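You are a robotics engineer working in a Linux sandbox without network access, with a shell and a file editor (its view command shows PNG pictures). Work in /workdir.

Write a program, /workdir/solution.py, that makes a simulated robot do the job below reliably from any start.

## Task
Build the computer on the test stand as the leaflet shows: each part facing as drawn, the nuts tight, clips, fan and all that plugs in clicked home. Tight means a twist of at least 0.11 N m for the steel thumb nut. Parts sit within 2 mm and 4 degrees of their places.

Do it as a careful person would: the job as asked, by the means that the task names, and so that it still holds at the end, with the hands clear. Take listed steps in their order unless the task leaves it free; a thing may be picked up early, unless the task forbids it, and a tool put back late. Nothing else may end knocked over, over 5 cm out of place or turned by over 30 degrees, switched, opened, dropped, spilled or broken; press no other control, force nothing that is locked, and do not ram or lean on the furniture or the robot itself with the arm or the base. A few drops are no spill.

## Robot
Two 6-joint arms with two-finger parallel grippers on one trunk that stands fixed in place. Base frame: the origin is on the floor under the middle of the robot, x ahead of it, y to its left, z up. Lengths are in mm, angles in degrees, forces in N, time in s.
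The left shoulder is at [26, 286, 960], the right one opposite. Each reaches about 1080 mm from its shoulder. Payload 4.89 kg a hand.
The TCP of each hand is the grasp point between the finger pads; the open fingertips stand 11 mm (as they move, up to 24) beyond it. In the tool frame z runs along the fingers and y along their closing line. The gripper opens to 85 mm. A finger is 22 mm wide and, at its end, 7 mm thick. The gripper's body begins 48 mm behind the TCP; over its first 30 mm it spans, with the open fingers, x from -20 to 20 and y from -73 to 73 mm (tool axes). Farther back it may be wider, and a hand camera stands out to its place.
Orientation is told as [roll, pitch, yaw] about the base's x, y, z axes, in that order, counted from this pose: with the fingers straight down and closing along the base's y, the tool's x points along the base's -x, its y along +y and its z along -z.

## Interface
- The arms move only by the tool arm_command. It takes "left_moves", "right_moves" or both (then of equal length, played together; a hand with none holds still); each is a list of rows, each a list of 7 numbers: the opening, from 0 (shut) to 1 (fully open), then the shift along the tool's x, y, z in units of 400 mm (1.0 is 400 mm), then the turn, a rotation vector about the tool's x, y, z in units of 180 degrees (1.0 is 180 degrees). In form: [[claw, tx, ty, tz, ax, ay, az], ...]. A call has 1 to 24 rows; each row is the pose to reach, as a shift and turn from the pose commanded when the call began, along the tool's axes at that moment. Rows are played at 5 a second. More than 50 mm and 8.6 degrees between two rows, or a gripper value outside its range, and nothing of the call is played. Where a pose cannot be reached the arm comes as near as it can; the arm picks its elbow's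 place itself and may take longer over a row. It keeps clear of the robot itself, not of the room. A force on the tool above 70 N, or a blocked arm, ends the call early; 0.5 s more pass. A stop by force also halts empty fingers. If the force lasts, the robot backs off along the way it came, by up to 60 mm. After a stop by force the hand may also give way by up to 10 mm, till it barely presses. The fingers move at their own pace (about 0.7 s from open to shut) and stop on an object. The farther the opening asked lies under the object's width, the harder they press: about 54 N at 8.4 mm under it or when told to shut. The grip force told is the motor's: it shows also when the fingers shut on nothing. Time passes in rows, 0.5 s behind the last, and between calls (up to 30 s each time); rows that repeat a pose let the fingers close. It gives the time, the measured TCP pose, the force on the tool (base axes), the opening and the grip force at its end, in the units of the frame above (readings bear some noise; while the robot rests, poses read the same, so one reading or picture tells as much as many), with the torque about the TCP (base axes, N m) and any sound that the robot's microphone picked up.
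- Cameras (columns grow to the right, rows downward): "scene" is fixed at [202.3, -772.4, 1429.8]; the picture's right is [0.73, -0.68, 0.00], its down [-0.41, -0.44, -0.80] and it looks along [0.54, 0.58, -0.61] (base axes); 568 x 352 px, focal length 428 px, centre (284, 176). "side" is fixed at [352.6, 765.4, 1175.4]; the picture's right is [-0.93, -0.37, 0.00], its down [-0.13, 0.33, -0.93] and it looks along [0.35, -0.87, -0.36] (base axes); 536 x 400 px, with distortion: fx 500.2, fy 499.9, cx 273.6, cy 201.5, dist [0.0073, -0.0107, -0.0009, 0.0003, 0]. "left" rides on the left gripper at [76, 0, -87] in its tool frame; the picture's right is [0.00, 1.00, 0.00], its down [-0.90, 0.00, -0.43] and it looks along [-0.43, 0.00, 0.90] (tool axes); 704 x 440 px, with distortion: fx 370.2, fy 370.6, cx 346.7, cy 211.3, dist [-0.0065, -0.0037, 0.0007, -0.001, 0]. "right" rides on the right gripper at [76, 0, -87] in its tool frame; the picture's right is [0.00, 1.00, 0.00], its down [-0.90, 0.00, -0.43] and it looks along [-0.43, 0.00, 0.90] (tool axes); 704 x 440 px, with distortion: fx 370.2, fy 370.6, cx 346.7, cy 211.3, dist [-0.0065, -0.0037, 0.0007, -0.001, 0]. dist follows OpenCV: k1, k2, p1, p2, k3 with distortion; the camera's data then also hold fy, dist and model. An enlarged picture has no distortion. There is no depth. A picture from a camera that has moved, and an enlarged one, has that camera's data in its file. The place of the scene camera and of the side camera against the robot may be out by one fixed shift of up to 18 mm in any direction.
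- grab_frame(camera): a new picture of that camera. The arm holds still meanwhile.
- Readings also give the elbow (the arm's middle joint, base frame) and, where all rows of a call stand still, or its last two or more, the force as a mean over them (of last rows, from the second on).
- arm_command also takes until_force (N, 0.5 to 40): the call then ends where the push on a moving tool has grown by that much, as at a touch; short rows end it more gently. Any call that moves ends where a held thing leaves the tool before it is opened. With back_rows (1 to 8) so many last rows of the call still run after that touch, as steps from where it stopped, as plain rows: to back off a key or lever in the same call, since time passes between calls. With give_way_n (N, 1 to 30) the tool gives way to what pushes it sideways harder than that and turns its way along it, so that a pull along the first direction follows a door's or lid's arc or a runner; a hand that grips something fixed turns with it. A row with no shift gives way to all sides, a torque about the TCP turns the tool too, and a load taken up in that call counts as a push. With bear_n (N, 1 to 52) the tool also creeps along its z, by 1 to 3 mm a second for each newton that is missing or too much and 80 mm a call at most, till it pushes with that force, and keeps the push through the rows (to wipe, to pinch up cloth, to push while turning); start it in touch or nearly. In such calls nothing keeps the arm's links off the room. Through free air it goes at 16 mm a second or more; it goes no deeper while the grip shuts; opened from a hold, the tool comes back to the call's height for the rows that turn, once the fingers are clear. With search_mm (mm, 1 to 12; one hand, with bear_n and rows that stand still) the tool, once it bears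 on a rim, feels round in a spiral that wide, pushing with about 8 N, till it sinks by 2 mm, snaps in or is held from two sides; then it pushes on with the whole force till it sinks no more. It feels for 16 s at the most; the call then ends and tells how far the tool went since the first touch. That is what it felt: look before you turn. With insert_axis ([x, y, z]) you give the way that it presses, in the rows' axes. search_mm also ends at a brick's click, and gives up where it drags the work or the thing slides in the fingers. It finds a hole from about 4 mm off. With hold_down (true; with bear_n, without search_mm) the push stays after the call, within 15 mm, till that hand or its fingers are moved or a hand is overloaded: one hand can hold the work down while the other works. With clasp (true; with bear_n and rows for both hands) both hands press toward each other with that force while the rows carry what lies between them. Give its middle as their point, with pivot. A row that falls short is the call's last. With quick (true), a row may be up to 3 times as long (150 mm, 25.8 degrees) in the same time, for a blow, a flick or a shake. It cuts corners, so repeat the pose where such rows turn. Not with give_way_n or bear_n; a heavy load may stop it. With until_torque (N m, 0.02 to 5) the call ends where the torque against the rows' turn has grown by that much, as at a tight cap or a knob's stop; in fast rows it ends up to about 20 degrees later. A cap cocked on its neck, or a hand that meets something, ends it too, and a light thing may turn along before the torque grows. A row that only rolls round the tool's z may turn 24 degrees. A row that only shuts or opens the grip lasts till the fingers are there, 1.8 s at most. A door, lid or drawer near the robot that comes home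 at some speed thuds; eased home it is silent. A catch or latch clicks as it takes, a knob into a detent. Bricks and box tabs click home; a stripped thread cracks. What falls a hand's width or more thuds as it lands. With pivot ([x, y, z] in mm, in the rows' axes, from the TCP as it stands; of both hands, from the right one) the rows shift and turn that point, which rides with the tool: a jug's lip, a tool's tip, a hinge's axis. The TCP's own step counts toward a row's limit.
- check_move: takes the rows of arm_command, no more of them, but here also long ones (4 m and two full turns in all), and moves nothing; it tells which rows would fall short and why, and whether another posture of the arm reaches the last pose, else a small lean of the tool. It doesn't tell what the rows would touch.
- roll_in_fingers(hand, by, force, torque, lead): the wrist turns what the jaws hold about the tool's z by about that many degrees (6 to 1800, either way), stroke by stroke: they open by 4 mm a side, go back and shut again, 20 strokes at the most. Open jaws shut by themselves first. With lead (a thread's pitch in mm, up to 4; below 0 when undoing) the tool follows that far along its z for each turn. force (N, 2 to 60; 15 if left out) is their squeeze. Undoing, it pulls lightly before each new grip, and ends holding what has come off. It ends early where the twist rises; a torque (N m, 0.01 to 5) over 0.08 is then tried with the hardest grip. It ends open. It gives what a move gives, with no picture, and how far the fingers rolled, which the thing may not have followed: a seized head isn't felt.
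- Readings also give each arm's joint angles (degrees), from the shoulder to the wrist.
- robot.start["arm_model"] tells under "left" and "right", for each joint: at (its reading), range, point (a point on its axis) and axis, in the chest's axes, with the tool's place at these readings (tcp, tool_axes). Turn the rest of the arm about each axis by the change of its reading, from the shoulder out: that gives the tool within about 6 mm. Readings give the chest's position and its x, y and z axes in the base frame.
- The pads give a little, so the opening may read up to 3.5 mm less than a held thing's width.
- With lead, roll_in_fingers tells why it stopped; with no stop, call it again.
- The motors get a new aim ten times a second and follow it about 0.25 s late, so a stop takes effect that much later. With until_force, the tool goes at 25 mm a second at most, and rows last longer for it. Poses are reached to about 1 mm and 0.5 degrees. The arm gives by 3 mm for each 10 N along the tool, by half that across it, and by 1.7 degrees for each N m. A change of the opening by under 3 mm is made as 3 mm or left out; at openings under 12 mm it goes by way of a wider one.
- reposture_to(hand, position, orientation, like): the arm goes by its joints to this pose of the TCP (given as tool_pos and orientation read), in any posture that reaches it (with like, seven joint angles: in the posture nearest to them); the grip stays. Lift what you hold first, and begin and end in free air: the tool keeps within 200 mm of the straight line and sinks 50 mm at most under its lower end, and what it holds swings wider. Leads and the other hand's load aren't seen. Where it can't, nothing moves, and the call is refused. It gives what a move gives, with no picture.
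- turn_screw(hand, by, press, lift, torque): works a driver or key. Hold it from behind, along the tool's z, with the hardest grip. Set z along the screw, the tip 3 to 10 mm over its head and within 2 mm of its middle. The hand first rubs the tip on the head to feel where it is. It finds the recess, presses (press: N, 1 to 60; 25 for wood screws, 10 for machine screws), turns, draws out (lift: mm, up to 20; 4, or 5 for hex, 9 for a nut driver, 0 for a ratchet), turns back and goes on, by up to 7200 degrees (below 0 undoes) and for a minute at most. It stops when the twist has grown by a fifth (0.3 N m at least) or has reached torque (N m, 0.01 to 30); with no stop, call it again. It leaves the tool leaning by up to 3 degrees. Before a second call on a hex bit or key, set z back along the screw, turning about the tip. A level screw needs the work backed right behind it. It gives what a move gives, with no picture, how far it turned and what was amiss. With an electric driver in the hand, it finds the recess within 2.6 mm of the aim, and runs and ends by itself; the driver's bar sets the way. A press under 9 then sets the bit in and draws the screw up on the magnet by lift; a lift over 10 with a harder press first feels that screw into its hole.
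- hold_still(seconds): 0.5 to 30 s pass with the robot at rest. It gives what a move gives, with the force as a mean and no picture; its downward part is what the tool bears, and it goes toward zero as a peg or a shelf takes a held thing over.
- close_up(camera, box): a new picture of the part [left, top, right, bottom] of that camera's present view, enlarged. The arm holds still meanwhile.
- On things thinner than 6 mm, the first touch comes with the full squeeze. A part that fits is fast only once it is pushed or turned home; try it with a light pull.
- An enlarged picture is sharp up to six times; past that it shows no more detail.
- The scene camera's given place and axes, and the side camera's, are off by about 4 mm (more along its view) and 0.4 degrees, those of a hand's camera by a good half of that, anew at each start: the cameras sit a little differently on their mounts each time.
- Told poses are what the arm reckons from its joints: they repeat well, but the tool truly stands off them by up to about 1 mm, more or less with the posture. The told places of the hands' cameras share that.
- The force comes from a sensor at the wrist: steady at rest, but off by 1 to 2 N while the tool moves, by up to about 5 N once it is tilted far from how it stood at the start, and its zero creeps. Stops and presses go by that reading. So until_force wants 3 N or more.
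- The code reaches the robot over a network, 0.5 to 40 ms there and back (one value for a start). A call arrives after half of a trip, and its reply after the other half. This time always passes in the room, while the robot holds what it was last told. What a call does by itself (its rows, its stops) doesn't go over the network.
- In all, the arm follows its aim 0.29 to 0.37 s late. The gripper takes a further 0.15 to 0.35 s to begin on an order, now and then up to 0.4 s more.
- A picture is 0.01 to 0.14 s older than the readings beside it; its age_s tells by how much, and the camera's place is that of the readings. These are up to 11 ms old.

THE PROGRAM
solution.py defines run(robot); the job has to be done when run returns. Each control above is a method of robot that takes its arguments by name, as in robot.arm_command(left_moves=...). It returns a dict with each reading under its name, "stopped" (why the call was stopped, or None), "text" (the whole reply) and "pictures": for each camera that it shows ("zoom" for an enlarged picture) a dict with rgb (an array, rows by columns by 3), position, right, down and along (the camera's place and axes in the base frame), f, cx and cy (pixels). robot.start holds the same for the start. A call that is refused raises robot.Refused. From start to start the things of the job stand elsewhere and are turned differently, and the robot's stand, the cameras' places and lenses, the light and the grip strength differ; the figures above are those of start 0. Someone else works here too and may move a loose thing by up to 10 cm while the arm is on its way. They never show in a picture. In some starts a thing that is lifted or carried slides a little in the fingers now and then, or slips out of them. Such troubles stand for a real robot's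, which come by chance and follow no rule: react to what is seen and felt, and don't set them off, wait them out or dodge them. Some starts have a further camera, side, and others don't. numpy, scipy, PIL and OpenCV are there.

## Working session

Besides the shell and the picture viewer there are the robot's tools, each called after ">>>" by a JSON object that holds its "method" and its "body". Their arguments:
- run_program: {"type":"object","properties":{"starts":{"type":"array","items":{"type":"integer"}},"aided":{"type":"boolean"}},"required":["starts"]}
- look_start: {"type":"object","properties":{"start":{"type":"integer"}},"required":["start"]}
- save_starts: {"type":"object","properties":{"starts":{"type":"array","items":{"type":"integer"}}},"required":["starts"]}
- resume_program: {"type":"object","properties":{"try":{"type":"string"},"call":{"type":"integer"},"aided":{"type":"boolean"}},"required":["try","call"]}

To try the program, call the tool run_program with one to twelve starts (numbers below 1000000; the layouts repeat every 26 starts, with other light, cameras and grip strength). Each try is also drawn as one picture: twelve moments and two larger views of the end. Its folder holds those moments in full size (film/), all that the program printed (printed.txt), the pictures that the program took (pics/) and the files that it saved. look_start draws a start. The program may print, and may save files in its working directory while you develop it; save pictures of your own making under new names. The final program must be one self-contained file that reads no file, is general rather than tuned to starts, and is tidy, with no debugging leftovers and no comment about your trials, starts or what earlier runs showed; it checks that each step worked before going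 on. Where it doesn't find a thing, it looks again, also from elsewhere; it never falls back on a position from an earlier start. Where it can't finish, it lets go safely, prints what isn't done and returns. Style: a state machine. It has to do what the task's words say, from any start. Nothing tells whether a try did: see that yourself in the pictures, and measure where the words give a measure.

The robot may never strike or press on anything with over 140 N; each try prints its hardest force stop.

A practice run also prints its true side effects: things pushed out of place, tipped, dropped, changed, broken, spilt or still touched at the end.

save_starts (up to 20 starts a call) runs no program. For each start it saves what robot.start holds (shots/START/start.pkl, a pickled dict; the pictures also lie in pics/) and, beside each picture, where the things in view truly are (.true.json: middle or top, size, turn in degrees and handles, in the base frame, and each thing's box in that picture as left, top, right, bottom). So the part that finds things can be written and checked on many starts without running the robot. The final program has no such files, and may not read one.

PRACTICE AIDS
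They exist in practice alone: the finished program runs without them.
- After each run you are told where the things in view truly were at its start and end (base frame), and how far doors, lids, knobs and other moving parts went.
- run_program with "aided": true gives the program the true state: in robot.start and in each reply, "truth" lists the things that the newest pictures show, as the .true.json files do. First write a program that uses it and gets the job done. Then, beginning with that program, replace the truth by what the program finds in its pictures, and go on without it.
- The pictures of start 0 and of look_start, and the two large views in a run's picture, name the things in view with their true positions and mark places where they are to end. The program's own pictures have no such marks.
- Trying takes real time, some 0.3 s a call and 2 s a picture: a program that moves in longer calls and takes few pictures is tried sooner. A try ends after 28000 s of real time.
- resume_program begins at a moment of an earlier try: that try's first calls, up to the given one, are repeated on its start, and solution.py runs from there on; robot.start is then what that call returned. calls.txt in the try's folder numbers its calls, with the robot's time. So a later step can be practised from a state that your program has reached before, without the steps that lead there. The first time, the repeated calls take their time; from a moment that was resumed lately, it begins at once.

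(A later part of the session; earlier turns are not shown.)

```bash
cd /workdir; cat src/m_plan.py src/f_clear.py
```

```text
# ----------------------------------------------------------------------------
# Planning: which hand takes a part, how, and by what way it comes to its seat.
# ----------------------------------------------------------------------------

MOST_TILT = 66.0
FINGER_GAP, BODY_GAP = 0.8, 4.0
HOVER = 5.0
AWKWARD = 26.0
NUT_WIDTH = 16.0
TURNS = Rotation.random(900, random_state=1).as_matrix()


class Site:
    """Poses at which one hand may take a part or let it go, with what each grasp costs at each of them.

    Reach is worked out for all grasps at once, room only for those that come into question.
    """

    def __init__(self, arm, grasps, poses, obstacles, floor, lift):
        self.arm, self.grasps, self.obstacles = arm, grasps, obstacles
        self.tools = poses @ grasps.tools[:, None]
        x, y, z, height = np.moveaxis(self.tools[..., 2, :], -1, 0)
        widths = grasps.widths[:, None]
        lowest = height + z * fingertip_reach(widths) - 11 * np.abs(x) - (widths / 2 + 9) * np.abs(y)
        tilts = np.degrees(np.arccos(np.clip(-z, -1, 1)))
        usable = (tilts < MOST_TILT) & (lowest > floor + FINGER_GAP)
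        tools = self.tools[usable]
        ease = np.min([arm.kinematics.ease(t) for t in (tools, shifted(tools, EZ * lift), backed(tools, min(lift, APPROACH)))], 0)
        self.costs = np.full(tilts.shape, np.inf)
        self.costs[usable] = np.where(ease > JOINT_MARGIN, (tilts[usable] / 25) ** 2 + 12 / np.maximum(ease, 1), np.inf)
        self.checked = np.zeros(len(tilts), bool)

    def check(self, rows):
        """Add what lack of room costs these grasps."""
        rows = rows[~self.checked[rows]]
        self.checked[rows] = True
        for width in np.unique(self.grasps.widths[rows]):
            alike = rows[self.grasps.widths[rows] == width]
            row, column = np.nonzero(np.isfinite(self.costs[alike]))
            if len(row):
                self.costs[alike[row], column] += self._room_costs(self.tools[alike[row], column], width)

    def _room_costs(self, tools, width):
        costs = np.full(len(tools), np.inf)
        narrow = Boxes.at(finger_spans(width + 4, width), tools).gaps(self.obstacles, 3)
        fits = narrow > FINGER_GAP
        if fits.any():
            tools, roomy = tools[fits], min(width + 13, FULL_OPENING)
            wide = Boxes.at(finger_spans(roomy), tools).gaps(self.obstacles, 1)
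            body = Boxes.joined([Boxes.at(body_spans(roomy), tools), link_boxes(self.arm.kinematics, self.arm.kinematics.solve(tools))])
            body = body.gaps(self.obstacles, 12)
            costs[fits] = np.where(body > BODY_GAP, 4 / narrow[fits] + 1.5 * (wide < 0.5) + 12 / np.maximum(body, 1), np.inf)
        return costs

    def tool(self, row):
        return self.tools[row, self.costs[row].argmin()]


def cheapest_grasps(sites, count=1, limit=np.inf):
    """The cheapest grasps that fit at all the sites, one of each group, as (cost, row)."""
    grasps, checked = sites[0].grasps, np.zeros(len(sites[0].checked), bool)
    chunk = max(24, 240 // max(site.costs.shape[1] for site in sites))
    while True:
        totals = grasps.costs + sum(site.costs.min(1) for site in sites)
        order = np.argsort(totals)[:np.sum(totals < limit)]
        sure = order[checked[order]]
        leaders = sure[np.sort(np.unique(grasps.groups[sure], return_index=True)[1])][:count]
        bound = totals[leaders[-1]] if len(leaders) == count else limit
        rows = order[~checked[order] & (totals[order] + 2.3 * len(sites) < bound)][:chunk]
        if not len(rows):
            return [(totals[row], row) for row in leaders]
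        checked[rows] = True
        for site in sites:
            site.check(rows)
            rows = rows[np.isfinite(site.costs[rows].min(1))]


class Way:
    """A hand's way to a part: the tool's pose there, the grasp it gets, and what all that follows costs."""

    def __init__(self, cost, arm, tool, grasp):
        self.cost, self.arm, self.tool, self.grasp = cost, arm, tool, grasp


def cheapest(ways):
    return min((way for way in ways if way), key=lambda way: way.cost, default=None)


class Planner:
    """Finds ways in a scene."""

    def __init__(self, scene, arms):
        self.scene, self.arms = scene, arms

    def other(self, arm):
        return self.arms[arm is self.arms[0]]

    def pick_site(self, arm, thing, placed=None):
        """Each grasp's cost at a thing where it lies, or at another place; what failed on it before costs more."""
        poses = thing.kind.equals(thing.pose if placed is None else placed)
        site = Site(arm, thing.kind.grasps, poses, self.scene.obstacles([thing]), self.scene.level, 35)
        for tool in thing.failed_grasps:
            shift, turn = distance(site.tools, tool)
            site.costs += 4 * np.exp(-(shift / 8) ** 2 - (turn / 25) ** 2)
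        return site

    def seat_site(self, arm, thing, seat, grasps):
        return Site(arm, grasps, seat @ thing.kind.symmetries, self.scene.obstacles([thing]), seat[2, 3] - 45, thing.kind.entry + HOVER + 8)

    @staticmethod
    def _way(cost, site, row, thing):
        return Way(cost, site.arm, site.tool(row), Grasp(thing, inverse(site.grasps.tools[row]), site.grasps.widths[row]))

    def _direct(self, picks, seats, thing):
        best = None
        for pick in sorted(picks, key=lambda site: site.costs.min()):
            for cost, row in cheapest_grasps([pick, seats[pick.arm]], limit=best.cost if best else np.inf):
                best = self._way(cost, pick, row, thing)
        return best

    def way_aside(self, thing):
        """The best way to take a thing up in order to lay it on a free spot."""
        picks = [self.pick_site(arm, thing) for arm in self.arms]
        ways = [self._way(cost, site, row, thing) for site in picks for cost, row in cheapest_grasps([site], 10)]
        return next((way for way in sorted(ways, key=lambda way: way.cost) if self.way_down(way.arm, way.grasp, way.tool @ way.grasp.hold)), None)

    def way_to_seat(self, thing, seat):
        """The best way to take a thing up so that it reaches its seat, directly or by way of the other hand."""
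        picks = [self.pick_site(arm, thing) for arm in self.arms]
        seats = {arm: self.seat_site(arm, thing, seat, thing.kind.grasps) for arm in self.arms}
        best = self._direct(picks, seats, thing)
        if thing.kind is BOARD or (best and best.cost < AWKWARD):
            return best
        for pick in picks:
            givers = cheapest_grasps([pick], 40)
            takers = self._takers(seats[self.other(pick.arm)], thing) if givers else []
            for cost, row in givers:
                if not takers or (best and cost + takers[0][0] + 4 > best.cost):
                    break
                way = self._way(cost, pick, row, thing)
                meeting = self._handover(pick.arm, way.grasp, takers, best.cost - cost if best else np.inf)
                if meeting:
                    way.cost += meeting.cost
                    best = cheapest([best, way])
        return best

    def way_in(self, arm, grasp, seat):
        """The tool's pose at the seat for a grasp that is had already."""
        site = self.seat_site(arm, grasp.thing, seat, Grasps.single(inverse(grasp.hold), grasp.width))
        return cheapest(Way(cost, arm, site.tool(0), grasp) for cost, _ in cheapest_grasps([site]))

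    def way_down(self, arm, grasp, lain, seat=None):
        """The tool's pose at a free spot where a held thing will lie as it has lain, and from which it best gets to a seat."""
        thing = grasp.thing
        spots, costs = self.scene.free_spots(thing, thing.kind.side_up(lain), [user.kinematics.base for user in self.arms])
        if not len(spots):
            return None
        site = Site(arm, Grasps.single(inverse(grasp.hold), grasp.width), spots, self.scene.obstacles([thing]), self.scene.level - 2, 35)
        site.check(np.arange(1))
        costs = (site.costs[0] + costs).reshape(-1, SPOT_YAWS)
        best = costs.argmin(0) * SPOT_YAWS + np.arange(SPOT_YAWS)
        ways = [Way(costs.flat[k], arm, site.tools[0, k], grasp) for k in best if np.isfinite(costs.flat[k])]
        if seat is not None:
            seats = {user: self.seat_site(user, thing, seat, thing.kind.grasps) for user in self.arms}
            for way in ways:
                onward = self._direct([self.pick_site(user, thing, way.tool @ grasp.hold) for user in self.arms], seats, thing)
                way.cost += min(onward.cost, 60) if onward else 60
        return cheapest(ways)

    def way_over(self, giver, seat):
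        """The other hand's way to take over what the giver holds; its tool pose fixes where the two meet."""
        thing = giver.grasp.thing
        return self._handover(giver, giver.grasp, self._takers(self.seat_site(self.other(giver), thing, seat, thing.kind.grasps), thing))

    @staticmethod
    def _takers(site, thing):
        """Grasps that fit at a seat, as (cost, tool in the thing's frame, width), the cheapest first."""
        return [(cost, like @ site.grasps.tools[row], site.grasps.widths[row])
                for cost, row in cheapest_grasps([site], 240 // len(thing.kind.symmetries)) for like in thing.kind.symmetries]

    def _handover(self, giver, grasp, takers, limit=np.inf):
        if not takers:
            return None
        costs, tools, widths = map(np.array, zip(*takers))
        opened = min(grasp.width + 14, FULL_OPENING)
        giving = Boxes.at(finger_spans(opened, grasp.width) + body_spans(opened), inverse(grasp.hold))
        for width in np.unique(widths):
            alike = widths == width
            gaps = Boxes.at(finger_spans(width + 14, width) + body_spans(width + 14), tools[alike]).gaps(giving, 12)
            costs[alike] += np.where(gaps > 3, 16 / np.maximum(gaps, 1), np.inf)
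        for k in np.argsort(costs)[:4]:
            if costs[k] + 3 < limit:
                taking = Grasp(grasp.thing, inverse(tools[k]), widths[k])
                for cost, meeting in self._meeting(giver, grasp, taking):
                    return Way(costs[k] + cost, self.other(giver), meeting @ tools[k], taking)
        return None

    def _meeting(self, giver, giving, taking):
        """Yields (cost, pose of the thing) for places over the bench at which both hands can hold it."""
        taker, shape = self.other(giver), giving.thing.kind.shape
        hands = ((giver, inverse(giving.hold)), (taker, inverse(taking.hold)))
        tilts = np.array([angle_between(TURNS @ tool[:3, 2], -EZ) for _, tool in hands])
        turns = np.argsort(tilts.max(0))[:160]
        places, place_costs = self.scene.meeting_places()
        poses = pose(places[:, None] - TURNS[turns] @ shape.centre, TURNS[turns]).reshape(-1, 4, 4)
        ease = np.min([arm.kinematics.ease(backed(poses @ tool, way)) for arm, tool in hands for way in (0, APPROACH + 10)], 0)
        costs = (place_costs[:, None] + (tilts.max(0)[turns] / 50) ** 2).ravel() + 25 / np.maximum(ease, 1)
        usable = np.flatnonzero(ease > 8)
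        usable = usable[np.argsort(costs[usable])][:60]
        if not len(usable):
            return
        obstacles = self.scene.obstacles([giving.thing])
        postures = [arm.kinematics.solve(poses[usable] @ tool) for arm, tool in hands]
        gaps = np.minimum(giver.boxes(postures[0], giving.width + 14, giving).gaps(obstacles, 25),
                          taker.boxes(postures[1], taking.width + 14).gaps(obstacles, 25))
        for k in np.flatnonzero(gaps > 20):
            links = [link_boxes(arm.kinematics, q[k:k + 1]) for (arm, _), q in zip(hands, postures)]
            if min(links[0].gaps(taker.boxes(postures[1][k], 40), 25)[0], links[1].gaps(giver.boxes(postures[0][k], 40), 25)[0]) > 20:
                yield costs[usable[k]], poses[usable[k]]

    def _leaning_site(self, arm, thing, point, width, leans, sides, heights, count):
        """A site for fingertips over a point of a fitted thing, leaning and shifted along their width, at many yaws."""
        tools, costs = [], []
        for lean, side, height in itertools.product(leans, sides, heights):
            turn = rot(EY, lean) @ FINGERS_DOWN
            tips = vec(side + 5 * turn[0, 2], 0, height + 11 * abs(turn[2, 0]))
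            tools.append(pose(tips - turn[:, 2] * fingertip_reach(width), turn))
            costs.append((side / 4) ** 2 + height / 2 + (lean / 20) ** 2)
        rows = np.arange(len(tools))
        grasps = Grasps(np.array(tools), np.full(len(rows), width), np.array(costs), rows)
        site = Site(arm, grasps, pose(point, yaws(count)), self.scene.obstacles([thing]), point[2] - 1, 14)
        for chunk in np.array_split(rows, math.ceil(len(rows) / 5)):
            site.check(chunk)
        return site

    def way_to_press(self, thing):
        """The best pose of shut fingers on the top of a thing that sits in its seat."""
        top = apply(thing.pose, EZ * thing.kind.shape.high[2])
        sites = [self._leaning_site(arm, thing, top, 0.0, range(-30, 31, 5), [0], [0], 24) for arm in self.arms]
        return cheapest(Way(cost, site.arm, site.tool(row), None) for site in sites for cost, row in cheapest_grasps([site]))

    def strokes(self, arm, nut):
        """The best arc over which a hand can turn a nut on its stud: (cost, tool at the arc's start, degrees)."""
        arcs = []
        for choices in (([0], [0], [2]), (range(-30, 31, 5), (-6, -3, 0, 3, 6), (2, 4.5))):
            site = self._leaning_site(arm, nut, nut.pose[:3, 3], NUT_WIDTH, *choices, 72)
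            for stroke in (30, 45, 90, 135, 180, 270):
                worst = np.max([np.roll(site.costs, k, 1) for k in range(stroke // 5 + 1)], 0) + site.grasps.costs[:, None]
                arcs.append((worst.min() + 300 / stroke, site.tools.reshape(-1, 4, 4)[worst.argmin()], stroke))
            if min(arc[0] for arc in arcs) < 12:
                break
        return min(arcs, key=lambda arc: arc[0])


# ----------------------------------------------------------------------------
# Keeping clear: oriented boxes and the gaps between them.
# ----------------------------------------------------------------------------

class Boxes:
    """Oriented boxes; tags tell what each belongs to."""

    def __init__(self, centres, axes, halves, tags):
        self.centres, self.axes, self.halves, self.tags = centres, axes, halves, tags
        self.extents = np.einsum("nij,nj->ni", np.abs(axes), halves)

    @staticmethod
    def at(spans, poses, tag=None):
        """Boxes given as x, y and z spans, at each of the poses; tagged with the pose's number by default."""
        spans, poses = np.asarray(spans, float), np.reshape(poses, (-1, 4, 4))
        centres = np.einsum("pij,nj->pni", poses[:, :3, :3], spans.mean(2)) + poses[:, None, :3, 3]
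        tags = np.repeat(np.arange(len(poses)) if tag is None else [tag] * len(poses), len(spans))
        return Boxes(centres.reshape(-1, 3), np.repeat(poses[:, :3, :3], len(spans), 0),
                     np.tile(np.abs(spans[:, :, 1] - spans[:, :, 0]) / 2, (len(poses), 1)), tags)

    @staticmethod
    def joined(groups):
        return Boxes(*(np.concatenate([getattr(g, name) for g in groups]) for name in ("centres", "axes", "halves", "tags")))

    def near_pairs(self, other, within):
        """The pairs that may be nearer than within: own indices, the other's, and their gaps (below 0 in overlap)."""
        low, high = self.centres - self.extents - within, self.centres + self.extents + within
        other_low, other_high = other.centres - other.extents, other.centres + other.extents
        around = np.flatnonzero(np.all((other_high > low.min(0)) & (other_low < high.max(0)), axis=1))
        near = np.ones((len(low), len(around)), bool)
        for k in range(3):
            near &= (other_high[around, k] > low[:, k, None]) & (other_low[around, k] < high[:, k, None])
        i, j = np.nonzero(near)
        j = around[j]
        turn = self.axes[i].transpose(0, 2, 1) @ other.axes[j]
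        shift = np.einsum("pki,pk->pi", self.axes[i], other.centres[j] - self.centres[i])
        a, b, size = self.halves[i], other.halves[j], np.abs(turn)
        on_own = np.abs(shift) - a - np.einsum("pij,pj->pi", size, b)
        on_other = np.abs(np.einsum("pij,pi->pj", turn, shift)) - b - np.einsum("pij,pi->pj", size, a)
        one, two = [1, 2, 0], [2, 0, 1]
        on_edges = (np.abs(shift[:, two, None] * turn[:, one] - shift[:, one, None] * turn[:, two])
                    - a[:, one, None] * size[:, two] - a[:, two, None] * size[:, one]
                    - b[:, None, one] * size[:, :, two] - b[:, None, two] * size[:, :, one])
        sine = np.sqrt(np.maximum(1 - turn ** 2, 0))
        on_edges = np.where(sine > 0.02, on_edges / np.maximum(sine, 0.02), -1e9).reshape(-1, 9)
        return i, j, np.hstack([on_own, on_other, on_edges]).max(1)

    def gaps(self, other, within):
        """For each of the own tags 0, 1, ... the smallest gap to the other boxes, or within if that is less."""
        smallest = np.full(self.tags.max() + 1, float(within))
        i, _, gap = self.near_pairs(other, within)
        np.minimum.at(smallest, self.tags[i], gap)
        return smallest


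def finger_spans(opening, squeezed=None):
    """Boxes round the fingers in the tool's frame; with squeezed, round all they sweep on shutting that far."""
    inner = (opening if squeezed is None else squeezed) / 2
    face, tip = opening / 2, fingertip_reach(2 * inner)
    spans = []
    for sign in (-1, 1):
        spans += [((-11, 11), (sign * inner, sign * (face + 7)), (tip - 39, tip)),
                  ((-7.5, 7.5), (sign * (inner + 6), sign * (face + 13.2)), (tip - 41, tip - 6.3))]
    return spans


def body_spans(opening):
    """Boxes round the rest of the hand: knuckles, palm, housing, sensor box, camera, its stalk, and the wrist."""
    tip, knuckle, link = fingertip_reach(opening), 47 + 0.36 * opening, 66 + 0.13 * opening
    spans = [((-16, 16), (sign * opening / 2, sign * knuckle), (tip - 58, tip - 39)) for sign in (-1, 1)]
    return spans + [((-21, 21), (-link, link), (-96, tip - 58)), ((-38, 38), (-42, 42), (-165, -96)),
                    ((-57, -30), (-20, 20), (-122, -82)), ((60, 102), (-16, 16), (-117, -82)),
                    ((37, 70), (-8, 8), (-128, -100)), ((-41, 41), (-41, 41), (-295, -165))]


def link_boxes(kinematics, postures):
    """Boxes round upper arm, forearm and the two wrist links, tagged by posture."""
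    elbow, first, second, third, inward = kinematics.chain(postures)[1]
    starts = np.concatenate([kinematics.base + 138 * inward, elbow, first, second])
    ends = np.concatenate([elbow + 138 * inward, first, second, third])
    radii = np.repeat([65.0, 52.0, 46.0, 46.0], len(postures))
    return Boxes((starts + ends) / 2, frame_zy(ends - starts, np.concatenate([inward, inward, third - second, inward])),
                 np.column_stack([radii, radii, length(ends - starts) / 2 + radii + 8]), np.tile(np.arange(len(postures)), 4))
```

```bash
cd /workdir; cat src/p_job.py src/n_crew.py
```

```text
# ----------------------------------------------------------------------------
# The job, as a state machine.
# ----------------------------------------------------------------------------

MOST_SETBACKS = 12
AIM_OFFSETS = [(0, 0), (0, 0), (1.2, 0), (-1.2, 0), (0, 1.2), (0, -1.2)]

# Ever wider searches of the whole bench: the views' tilt and turn, and the shift of their places.
SEARCHES = [(22, 60, 50), (22, -60, -50), (38, 0, 75)]


class State(enum.Enum):
    CALIBRATE = enum.auto()
    SURVEY = enum.auto()
    CHOOSE = enum.auto()
    SEARCH = enum.auto()
    LOCATE = enum.auto()
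    PICK = enum.auto()
    CARRY = enum.auto()
    PASS_OVER = enum.auto()
    PUT_DOWN = enum.auto()
    INSERT = enum.auto()
    PRESS = enum.auto()
    TIGHTEN = enum.auto()
    CHECK = enum.auto()
    RECOVER = enum.auto()
    FINISH = enum.auto()
    DONE = enum.auto()


class Job:
    """Goes through the leaflet's steps.  Each state is the method of its name and gives the next state."""

    def __init__(self, robot):
        self.robot = robot
        self.arms = [Arm(robot, "left"), Arm(robot, "right")]
        self.crew = self.scene = None
        self.step = 0
        self.thing = self.way = self.hint = None
        self.aside = self.clicked = False
        self.setbacks = self.searches = self.insertions = self.presses = 0

    def run(self, state=State.CALIBRATE):
        while state is not State.DONE:
            try:
                state = getattr(self, state.name.lower())()
            except (Trouble, self.robot.Refused) as trouble:
                print(f"{state.name.lower()}: {trouble}")
                self.setbacks += 1
                state = State.DONE if state is State.FINISH else State.FINISH if self.setbacks > MOST_SETBACKS else State.RECOVER

    @property
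    def kind(self):
        return STEPS[self.step][0]

    @property
    def base(self):
        """What the present step's part goes onto."""
        return self.scene.stand if self.kind is BOARD else self.scene.of_kind(BOARD)[0]

    @property
    def seat(self):
        return self.base.pose @ STEPS[self.step][1]

    def _lose(self, thing, place):
        """Forget a thing that is not where it was thought to be, and look for it round a place."""
        self.scene.things.remove(thing)
        if thing.score < SURE:
            self.scene.false_sightings.append((thing.kind, thing.centre))
        self.thing, self.hint = None, place
        return State.SEARCH

    def _unseat(self):
        """Take the part that failed in its seat for a loose thing again."""
        self.thing.seat, self.thing.exact, self.presses = None, False, 0
        raise Trouble(f"the {self.kind.name} is not in its seat")

    def calibrate(self):
        stand = look_for_stand(self.arms, vec(-40, -5, 30) + 12 * (self.setbacks % 3 - 1) * bool(self.setbacks))
        if stand is None:
            raise Trouble("the test stand is not in sight")
        self.scene = Scene(stand)
        crew = Crew(self.arms, self.scene)
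        crew.calibrate_cameras()
        self.crew = crew
        return State.SURVEY

    def survey(self):
        middle = self.scene.stand.pose[:3, 3] + 10 * EZ
        sights = self.crew.survey(0, 0, 0) + self.crew.sweep([middle], 30, 0, 255)
        self.scene.discover(sights, [BOARD] + FIXTURES + PARTS[1:])
        self.scene.discover(sights, PARTS, True)
        self.scene.find_pedestal(sights)
        return State.CHOOSE

    def choose(self):
        """Pick the thing to deal with: all parts have to be known, and the seat free, before the mainboard covers the stand."""
        if self.step == len(STEPS) or self.setbacks > MOST_SETBACKS:
            return State.FINISH
        loose = [thing for thing in self.scene.things if thing.loose]
        wanted = PARTS if self.kind is BOARD and self.searches < 2 else [self.kind]
        parts = [thing for thing in loose if thing.kind is self.kind]
        doubtful = [thing for thing in loose if thing.score < SURE and thing.kind in wanted]
        if doubtful:
            self.thing = doubtful[0]
            return State.CHOOSE if self.crew.locate(self.thing) else self._lose(self.thing, self.thing.centre)
        if not parts or (wanted is PARTS and any(self.scene.missing(kind) for kind in PARTS)):
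            return State.SEARCH
        part = min(parts, key=lambda thing: length(thing.centre - self.seat[:3, 3]) + 200 * len(thing.failed_grasps))
        low, high = self.kind.shape.low - 14, self.kind.shape.high + 14
        floor = self.base.pose[2, 3] - self.seat[2, 3]
        room = Boxes.at([((low[0], high[0]), (low[1], high[1]), (floor + 1, high[2] + 40))], self.seat)
        self.thing = (self.scene.loose_in(room, part) + [part])[0]
        self.aside = self.thing is not part
        return State.LOCATE

    def search(self):
        """Look for missing things: round the last hint, else over the whole bench from ever new sides."""
        if self.hint is not None:
            place, self.hint = self.hint * (1, 1, 0) + (self.scene.level + 6) * EZ, None
            sights = self.crew.sweep([place], 18, 70, 290) + self.crew.sweep([place], 18, -70, 290)
        elif self.searches < len(SEARCHES):
            sights = self.crew.survey(*SEARCHES[self.searches])
            self.searches += 1
        else:
            print(f"no {self.kind.name} was found")
            return State.FINISH
        self.scene.discover(sights, FIXTURES + PARTS, True)
        return State.CHOOSE

    def locate(self):
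        """Find the chosen thing exactly, and a way to take it up; what lies on it or too near goes aside first."""
        thing, planner = self.thing, self.crew.planner
        if not self.crew.locate(thing):
            self.setbacks += thing.score >= SURE
            return self._lose(thing, thing.centre)
        cover = self.scene.lying_on(thing)
        if not cover:
            self.way = (None if self.aside else planner.way_to_seat(thing, self.seat)) or planner.way_aside(thing)
            if self.way:
                return State.PICK
        self.setbacks += 1
        self.thing, self.aside = cover or self.scene.nearest_loose(thing), True
        if not self.thing or self.setbacks > MOST_SETBACKS:
            raise Trouble(f"no hand gets at the {thing.kind.name}")
        return State.LOCATE

    def pick(self):
        self.crew.pick(self.way)
        self.insertions = 0
        return State.CARRY

    def carry(self):
        """Decide where the held thing goes: into its seat, to the other hand, or down on the bench."""
        arm, planner = self.crew.holder, self.crew.planner
        if not self.aside and self.insertions < len(AIM_OFFSETS):
            direct = planner.way_in(arm, arm.grasp, self.seat)
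            passable = self.kind is not BOARD and not (direct and direct.cost < AWKWARD)
            self.way = cheapest([direct, planner.way_over(arm, self.seat) if passable else None])
            if self.way:
                return State.INSERT if self.way is direct else State.PASS_OVER
        self.way = planner.way_down(arm, arm.grasp, self.thing.pose, None if self.aside else self.seat)
        if not self.way:
            raise Trouble(f"there is no free spot for the {self.thing.kind.name}")
        return State.PUT_DOWN

    def pass_over(self):
        self.insertions += 1
        self.crew.pass_over(self.way)
        self.insertions -= 1
        return State.CARRY

    def put_down(self):
        self.crew.put_down(self.way)
        self.setbacks += not self.aside
        return State.CHOOSE

    def insert(self):
        offset = self.seat[:3, :2] @ AIM_OFFSETS[self.insertions]
        self.insertions += 1
        self.hint = self.thing.centre if self.kind is BOARD else None
        self.clicked = self.crew.insert(self.way, self.base, self.seat, offset)
        self.thing.pose = self.thing.seat = self.seat
        return State.TIGHTEN if self.kind is NUT else State.CHECK

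    def press(self):
        self.presses += 1
        self.clicked = self.crew.press(self.thing, self.base)
        self.way = None
        return State.CHECK

    def tighten(self):
        self.presses += 1
        self.way.arm = self.crew.tighten(self.thing, self.base)
        self.clicked = True
        return State.CHECK

    def check(self):
        """See that the part sits in its seat, from where the hand is and, in doubt, from two sides."""
        needs_click = (self.kind.clicks or self.kind is NUT) and not self.clicked
        for arm in (self.way.arm, None) if self.way else (None,):
            sideways, height, turn = self.crew.seat_error(self.thing, self.base, arm)
            home = sideways < 1.6 and height < 1.2 and turn < 3
            if home:
                break
        if home and (not needs_click or (self.presses >= 2 and height < 0.5 and self.kind is not NUT)):
            print(f"{self.kind.name} fitted")
            self.step += 1
            self.thing = None
            self.setbacks = self.searches = self.presses = 0
            return State.CHOOSE if self.hint is None else State.SEARCH
        if sideways < 2.5 and turn < 10 and height < self.kind.entry - 1 and self.presses < 3:
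            return State.TIGHTEN if self.kind is NUT else State.PRESS
        return self._unseat()

    def recover(self):
        """Get the hands clear and find out what they hold."""
        if not self.crew:
            return State.CALIBRATE
        for arm in sorted(self.arms, key=lambda arm: bool(arm.grasp)):
            arm.aim = arm.pose
            if arm.grasp:
                arm.draw_back(EZ, 10 + arm.grasp.thing.kind.entry)
            elif arm.asked < FULL_OPENING:
                arm.let_go(min(max(arm.asked, arm.opening + 6), FULL_OPENING))
        arm = self.crew.holder
        if arm and self.crew.still_holds(arm):
            return State.CARRY
        if arm:
            place, arm.grasp = apply(arm.held_pose, self.thing.kind.shape.centre), None
            return self._lose(self.thing, place)
        if self.thing and self.thing.seat is not None:
            self.way, self.clicked = None, self.clicked and self.kind is not NUT
            return State.CHECK
        return State.CHOOSE if len(self.scene.things) > 2 else State.SURVEY

    def finish(self):
        """Lay down what is still held, take the hands clear and tell what is not done."""
        if self.step < len(STEPS):
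            print("not done: " + ", ".join(kind.name for kind, _ in STEPS[self.step:]))
        arm = self.crew and self.crew.holder
        way = arm and self.crew.planner.way_down(arm, arm.grasp, self.thing.pose)
        if way:
            self.crew.put_down(way)
        for arm in self.arms if self.crew else ():
            self.crew.park(arm)
        return State.DONE


def run(robot):
    Job(robot).run()


# ----------------------------------------------------------------------------
# Both arms in the scene: getting about and looking.
# ----------------------------------------------------------------------------

# Changes to a wished view's tilt, azimuth and range, the smallest first.
WISH_CHANGES = sorted(itertools.product((0, 14, -14, 27, 40), (0, 20, -20, 40, -40, 65, -65, 95, -95), (0, 70, 160, 300)),
                      key=lambda change: abs(change[0]) / 14 + abs(change[1]) / 30 + change[2] / 70)
SURVEY_PLACES = [(x, y) for k, x in enumerate(range(-450, 451, 150)) for y in (-175, -5, 165)[::1 - 2 * (k % 2)]
                 if y < 100 or abs(x) > 160]
SIGHT_RADIUS = 125.0
VIEW_GAP, VIEW_HEIGHT = 18.0, 48.0


def look_for_stand(arms, swings):
    """Draw both arms back and find the stand from high above.  Gives its rough pose, or None."""
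    def swing(arm, angle):
        arm.arrive(arm.kinematics.forward(postures_between(arm.kinematics, arm.posture, home_posture(angle))), FULL_OPENING)

    views = []
    for arm in arms:
        swing(arm, HOME_SWING)
    for arm in arms:
        own = []
        for angle in swings:
            swing(arm, angle)
            own.append(arm.look())
        swing(arm, HOME_SWING)
        arm.gain[:] = 1.25 * bench_gain(own)
        views += own
    return find_stand(views)


class Lookout:
    """Moves the arms through free air, one at a time, and finds things with their cameras."""

    def __init__(self, arms, scene):
        self.arms, self.scene, self.planner = arms, scene, Planner(scene, arms)
        self.other = self.planner.other

    def nearest_arm(self, point):
        return min(self.arms, key=lambda arm: length(arm.kinematics.base - point) + 1e4 * bool(arm.grasp))

    def _in_the_way(self, arm):
        other = self.other(arm)
        return Boxes.joined([self.scene.obstacles(), other.boxes(other.posture, other.opening, other.grasp)])

    def _fly(self, arm, goal, opening):
        rows = find_route(arm, goal, arm.opening if opening is None else opening, self._in_the_way(arm), self.scene.level)
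        if rows:
            later = arm.asked if opening is None else opening
            arm.arrive(rows, np.where(np.arange(len(rows)) < len(rows) // 2, min(arm.asked, later), later))
        return bool(rows)

    def park(self, arm):
        """Send an empty hand home."""
        home = arm.kinematics.forward(home_posture())
        if not arm.grasp and distance(arm.aim, home)[0] > 20:
            self._fly(arm, home, FULL_OPENING)

    def travel(self, arm, goal, opening=None):
        """Bring a hand to a pose, with the other arm out of its way."""
        self.park(self.other(arm))
        if not self._fly(arm, goal, opening):
            raise Trouble(f"there is no clear way for the {arm.name} arm")

    def observe(self, arm, point, half, wish, targets=None, but=None):
        """A picture of a point from as near a wished (tilt, azimuth, range) as reach and a clear sight allow, or None."""
        other = self.other(arm)
        self.park(other)
        eyes = [eye_at(point, *vec(*wish) + change) for change in WISH_CHANGES if wish[0] + change[0] < 72]
        screens = Boxes.joined([other.boxes(other.posture, other.opening)]
                               + [thing.boxes() for thing in self.scene.things if thing is not but and not thing.held])
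        obstacles = Boxes.joined([self._in_the_way(arm), Boxes.at([(*BENCH_AREA, (0, VIEW_HEIGHT - VIEW_GAP))], self.scene.stand.pose)])

        @functools.cache
        def hidden(k):
            return np.mean(sight_lines(eyes[k], [point] if targets is None else targets).gaps(screens, 1) < 0)

        def roomy_viewpoints():
            for least, most in ((-1, 0.15), (0.15, 0.6), (0.6, 1)):
                for k, eye in enumerate(eyes):
                    tools = viewpoints(arm, eye, point)[:8] if least < hidden(k) <= most else []
                    if len(tools):
                        yield from tools[arm.boxes(arm.kinematics.solve(tools), FULL_OPENING).gaps(obstacles, VIEW_GAP) >= VIEW_GAP][:2]

        for tool in itertools.islice(roomy_viewpoints(), 10):
            if self._fly(arm, tool, FULL_OPENING):
                return arm.look(point, half)
        return None

    def calibrate_cameras(self):
        """Find each camera's mount and colour balance, and with them the exact poses of stand and leaflet."""
        stand, found = self.scene.stand, []
        for arm in self.arms:
            self.park(self.other(arm))
            pad_views = []
            for opening in (70, 25):
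                arm.set_opening(opening)
                pad_views.append(arm.look(apply(arm.pose, 5 * EZ), max(22, 0.42 * opening)))
            middle = stand.pose[:3, 3] + 10 * EZ
            toward = heading(arm.kinematics.base - middle)
            views = [self.observe(arm, middle, None, (32, toward + turn, 300), but=stand) for turn in (-65, 0, 65)]
            views = [view for view in views if view]
            if not views:
                raise Trouble(f"the {arm.name} camera cannot get a view of the stand")
            arm.gain[:] = bench_gain(views, stand.pose)
            for view in views:
                view.gain = arm.gain
            rough = fit_shape(STAND.shape, stand.pose, views, 30, finest=4).pose
            found.append((calibrate(arm, pad_views, views, rough, (8, 5, 3, 2, 1.2, 0.8)), views))
        ranges = [np.mean([length(view.position - middle) for view in views]) for _, views in found]
        mean = blend(found[0][0], found[1][0], ranges[0] ** 4 / (ranges[0] ** 4 + ranges[1] ** 4))
        stand.pose = pose(mean[:3, 3], rot(EZ, heading(mean[:3, 0])))
        self.scene.fit_leaflet(found[0][1] + found[1][1])

    def sweep(self, places, tilt, turn, range_mm):
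        """Pictures of places, from a side that is turned from the robot's, as sights for Scene.discover."""
        sights = []
        for place in sorted(places, key=lambda place: self.nearest_arm(place).name):
            arm = self.nearest_arm(place)
            view = self.observe(arm, place, None, (tilt, heading(arm.kinematics.base - place) + turn, range_mm), [place + 45 * EZ])
            if view:
                sights.append((view, place, SIGHT_RADIUS * range_mm / 255))
        return sights

    def survey(self, tilt, turn, shift):
        """Sights of the whole bench."""
        return self.sweep(apply(self.scene.stand.pose, [(x + shift, y, 6) for x, y in SURVEY_PLACES]), tilt, turn, 255)

    def close_views(self, thing):
        """Two enlarged pictures of a thing; a lying clip is seen from one of its ends."""
        arm, shape = self.nearest_arm(thing.centre), thing.kind.shape
        toward = arm.kinematics.base - thing.centre
        tilt, azimuth, apart = 28, heading(toward), 55
        if thing.kind is CLIP and abs(thing.pose[2, 2]) < 0.7:
            tilt, azimuth, apart = 45, heading(thing.pose[:3, 2] * np.sign(thing.pose[:3, 2] @ toward)), 28
        corners = apply(thing.pose, shape.corners)
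        targets = 0.8 * corners[np.argsort(corners[:, 2])[4:]] + 0.2 * thing.centre + 3 * EZ
        views = [self.observe(arm, thing.centre, shape.radius + 30, (tilt, azimuth + turn, 190 + 0.6 * shape.radius), targets, thing)
                 for turn in (-apart, apart)]
        return [view for view in views if view]

    def locate(self, thing):
        """Find a loose thing exactly, and its near neighbours.  Tells whether it is there."""
        views = self.close_views(thing)
        if not views or not self.scene.relocate(thing, views):
            return False
        for other in self.scene.near(thing.centre, thing.kind.shape.radius + 15, thing):
            if other.loose and not other.exact and other.boxes().gaps(thing.boxes(), 22)[0] < 22 and len(best_views(views, other.centre)) > 1:
                self.scene.relocate(other, views)
        return True

    def register(self, view, base, point, held=()):
        """Correct a view's place by the stand or the board as it shows round a point.  Gives the correction."""
        radius = 75 if base.kind is BOARD else 200
        others = list(held) + [thing.body for thing in self.scene.near(point, radius, base) if thing.kind.grips]
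        seen = fit_shape(base.kind.shape, base.pose, [view], 3, (base.pose, stiffness(1.5, 0.4)), others, (point, radius)).pose
        correction = base.pose @ inverse(seen)
        view.camera, view.blockers = correction @ view.camera, [(shape, correction @ placed) for shape, placed in view.blockers]
        return correction
```

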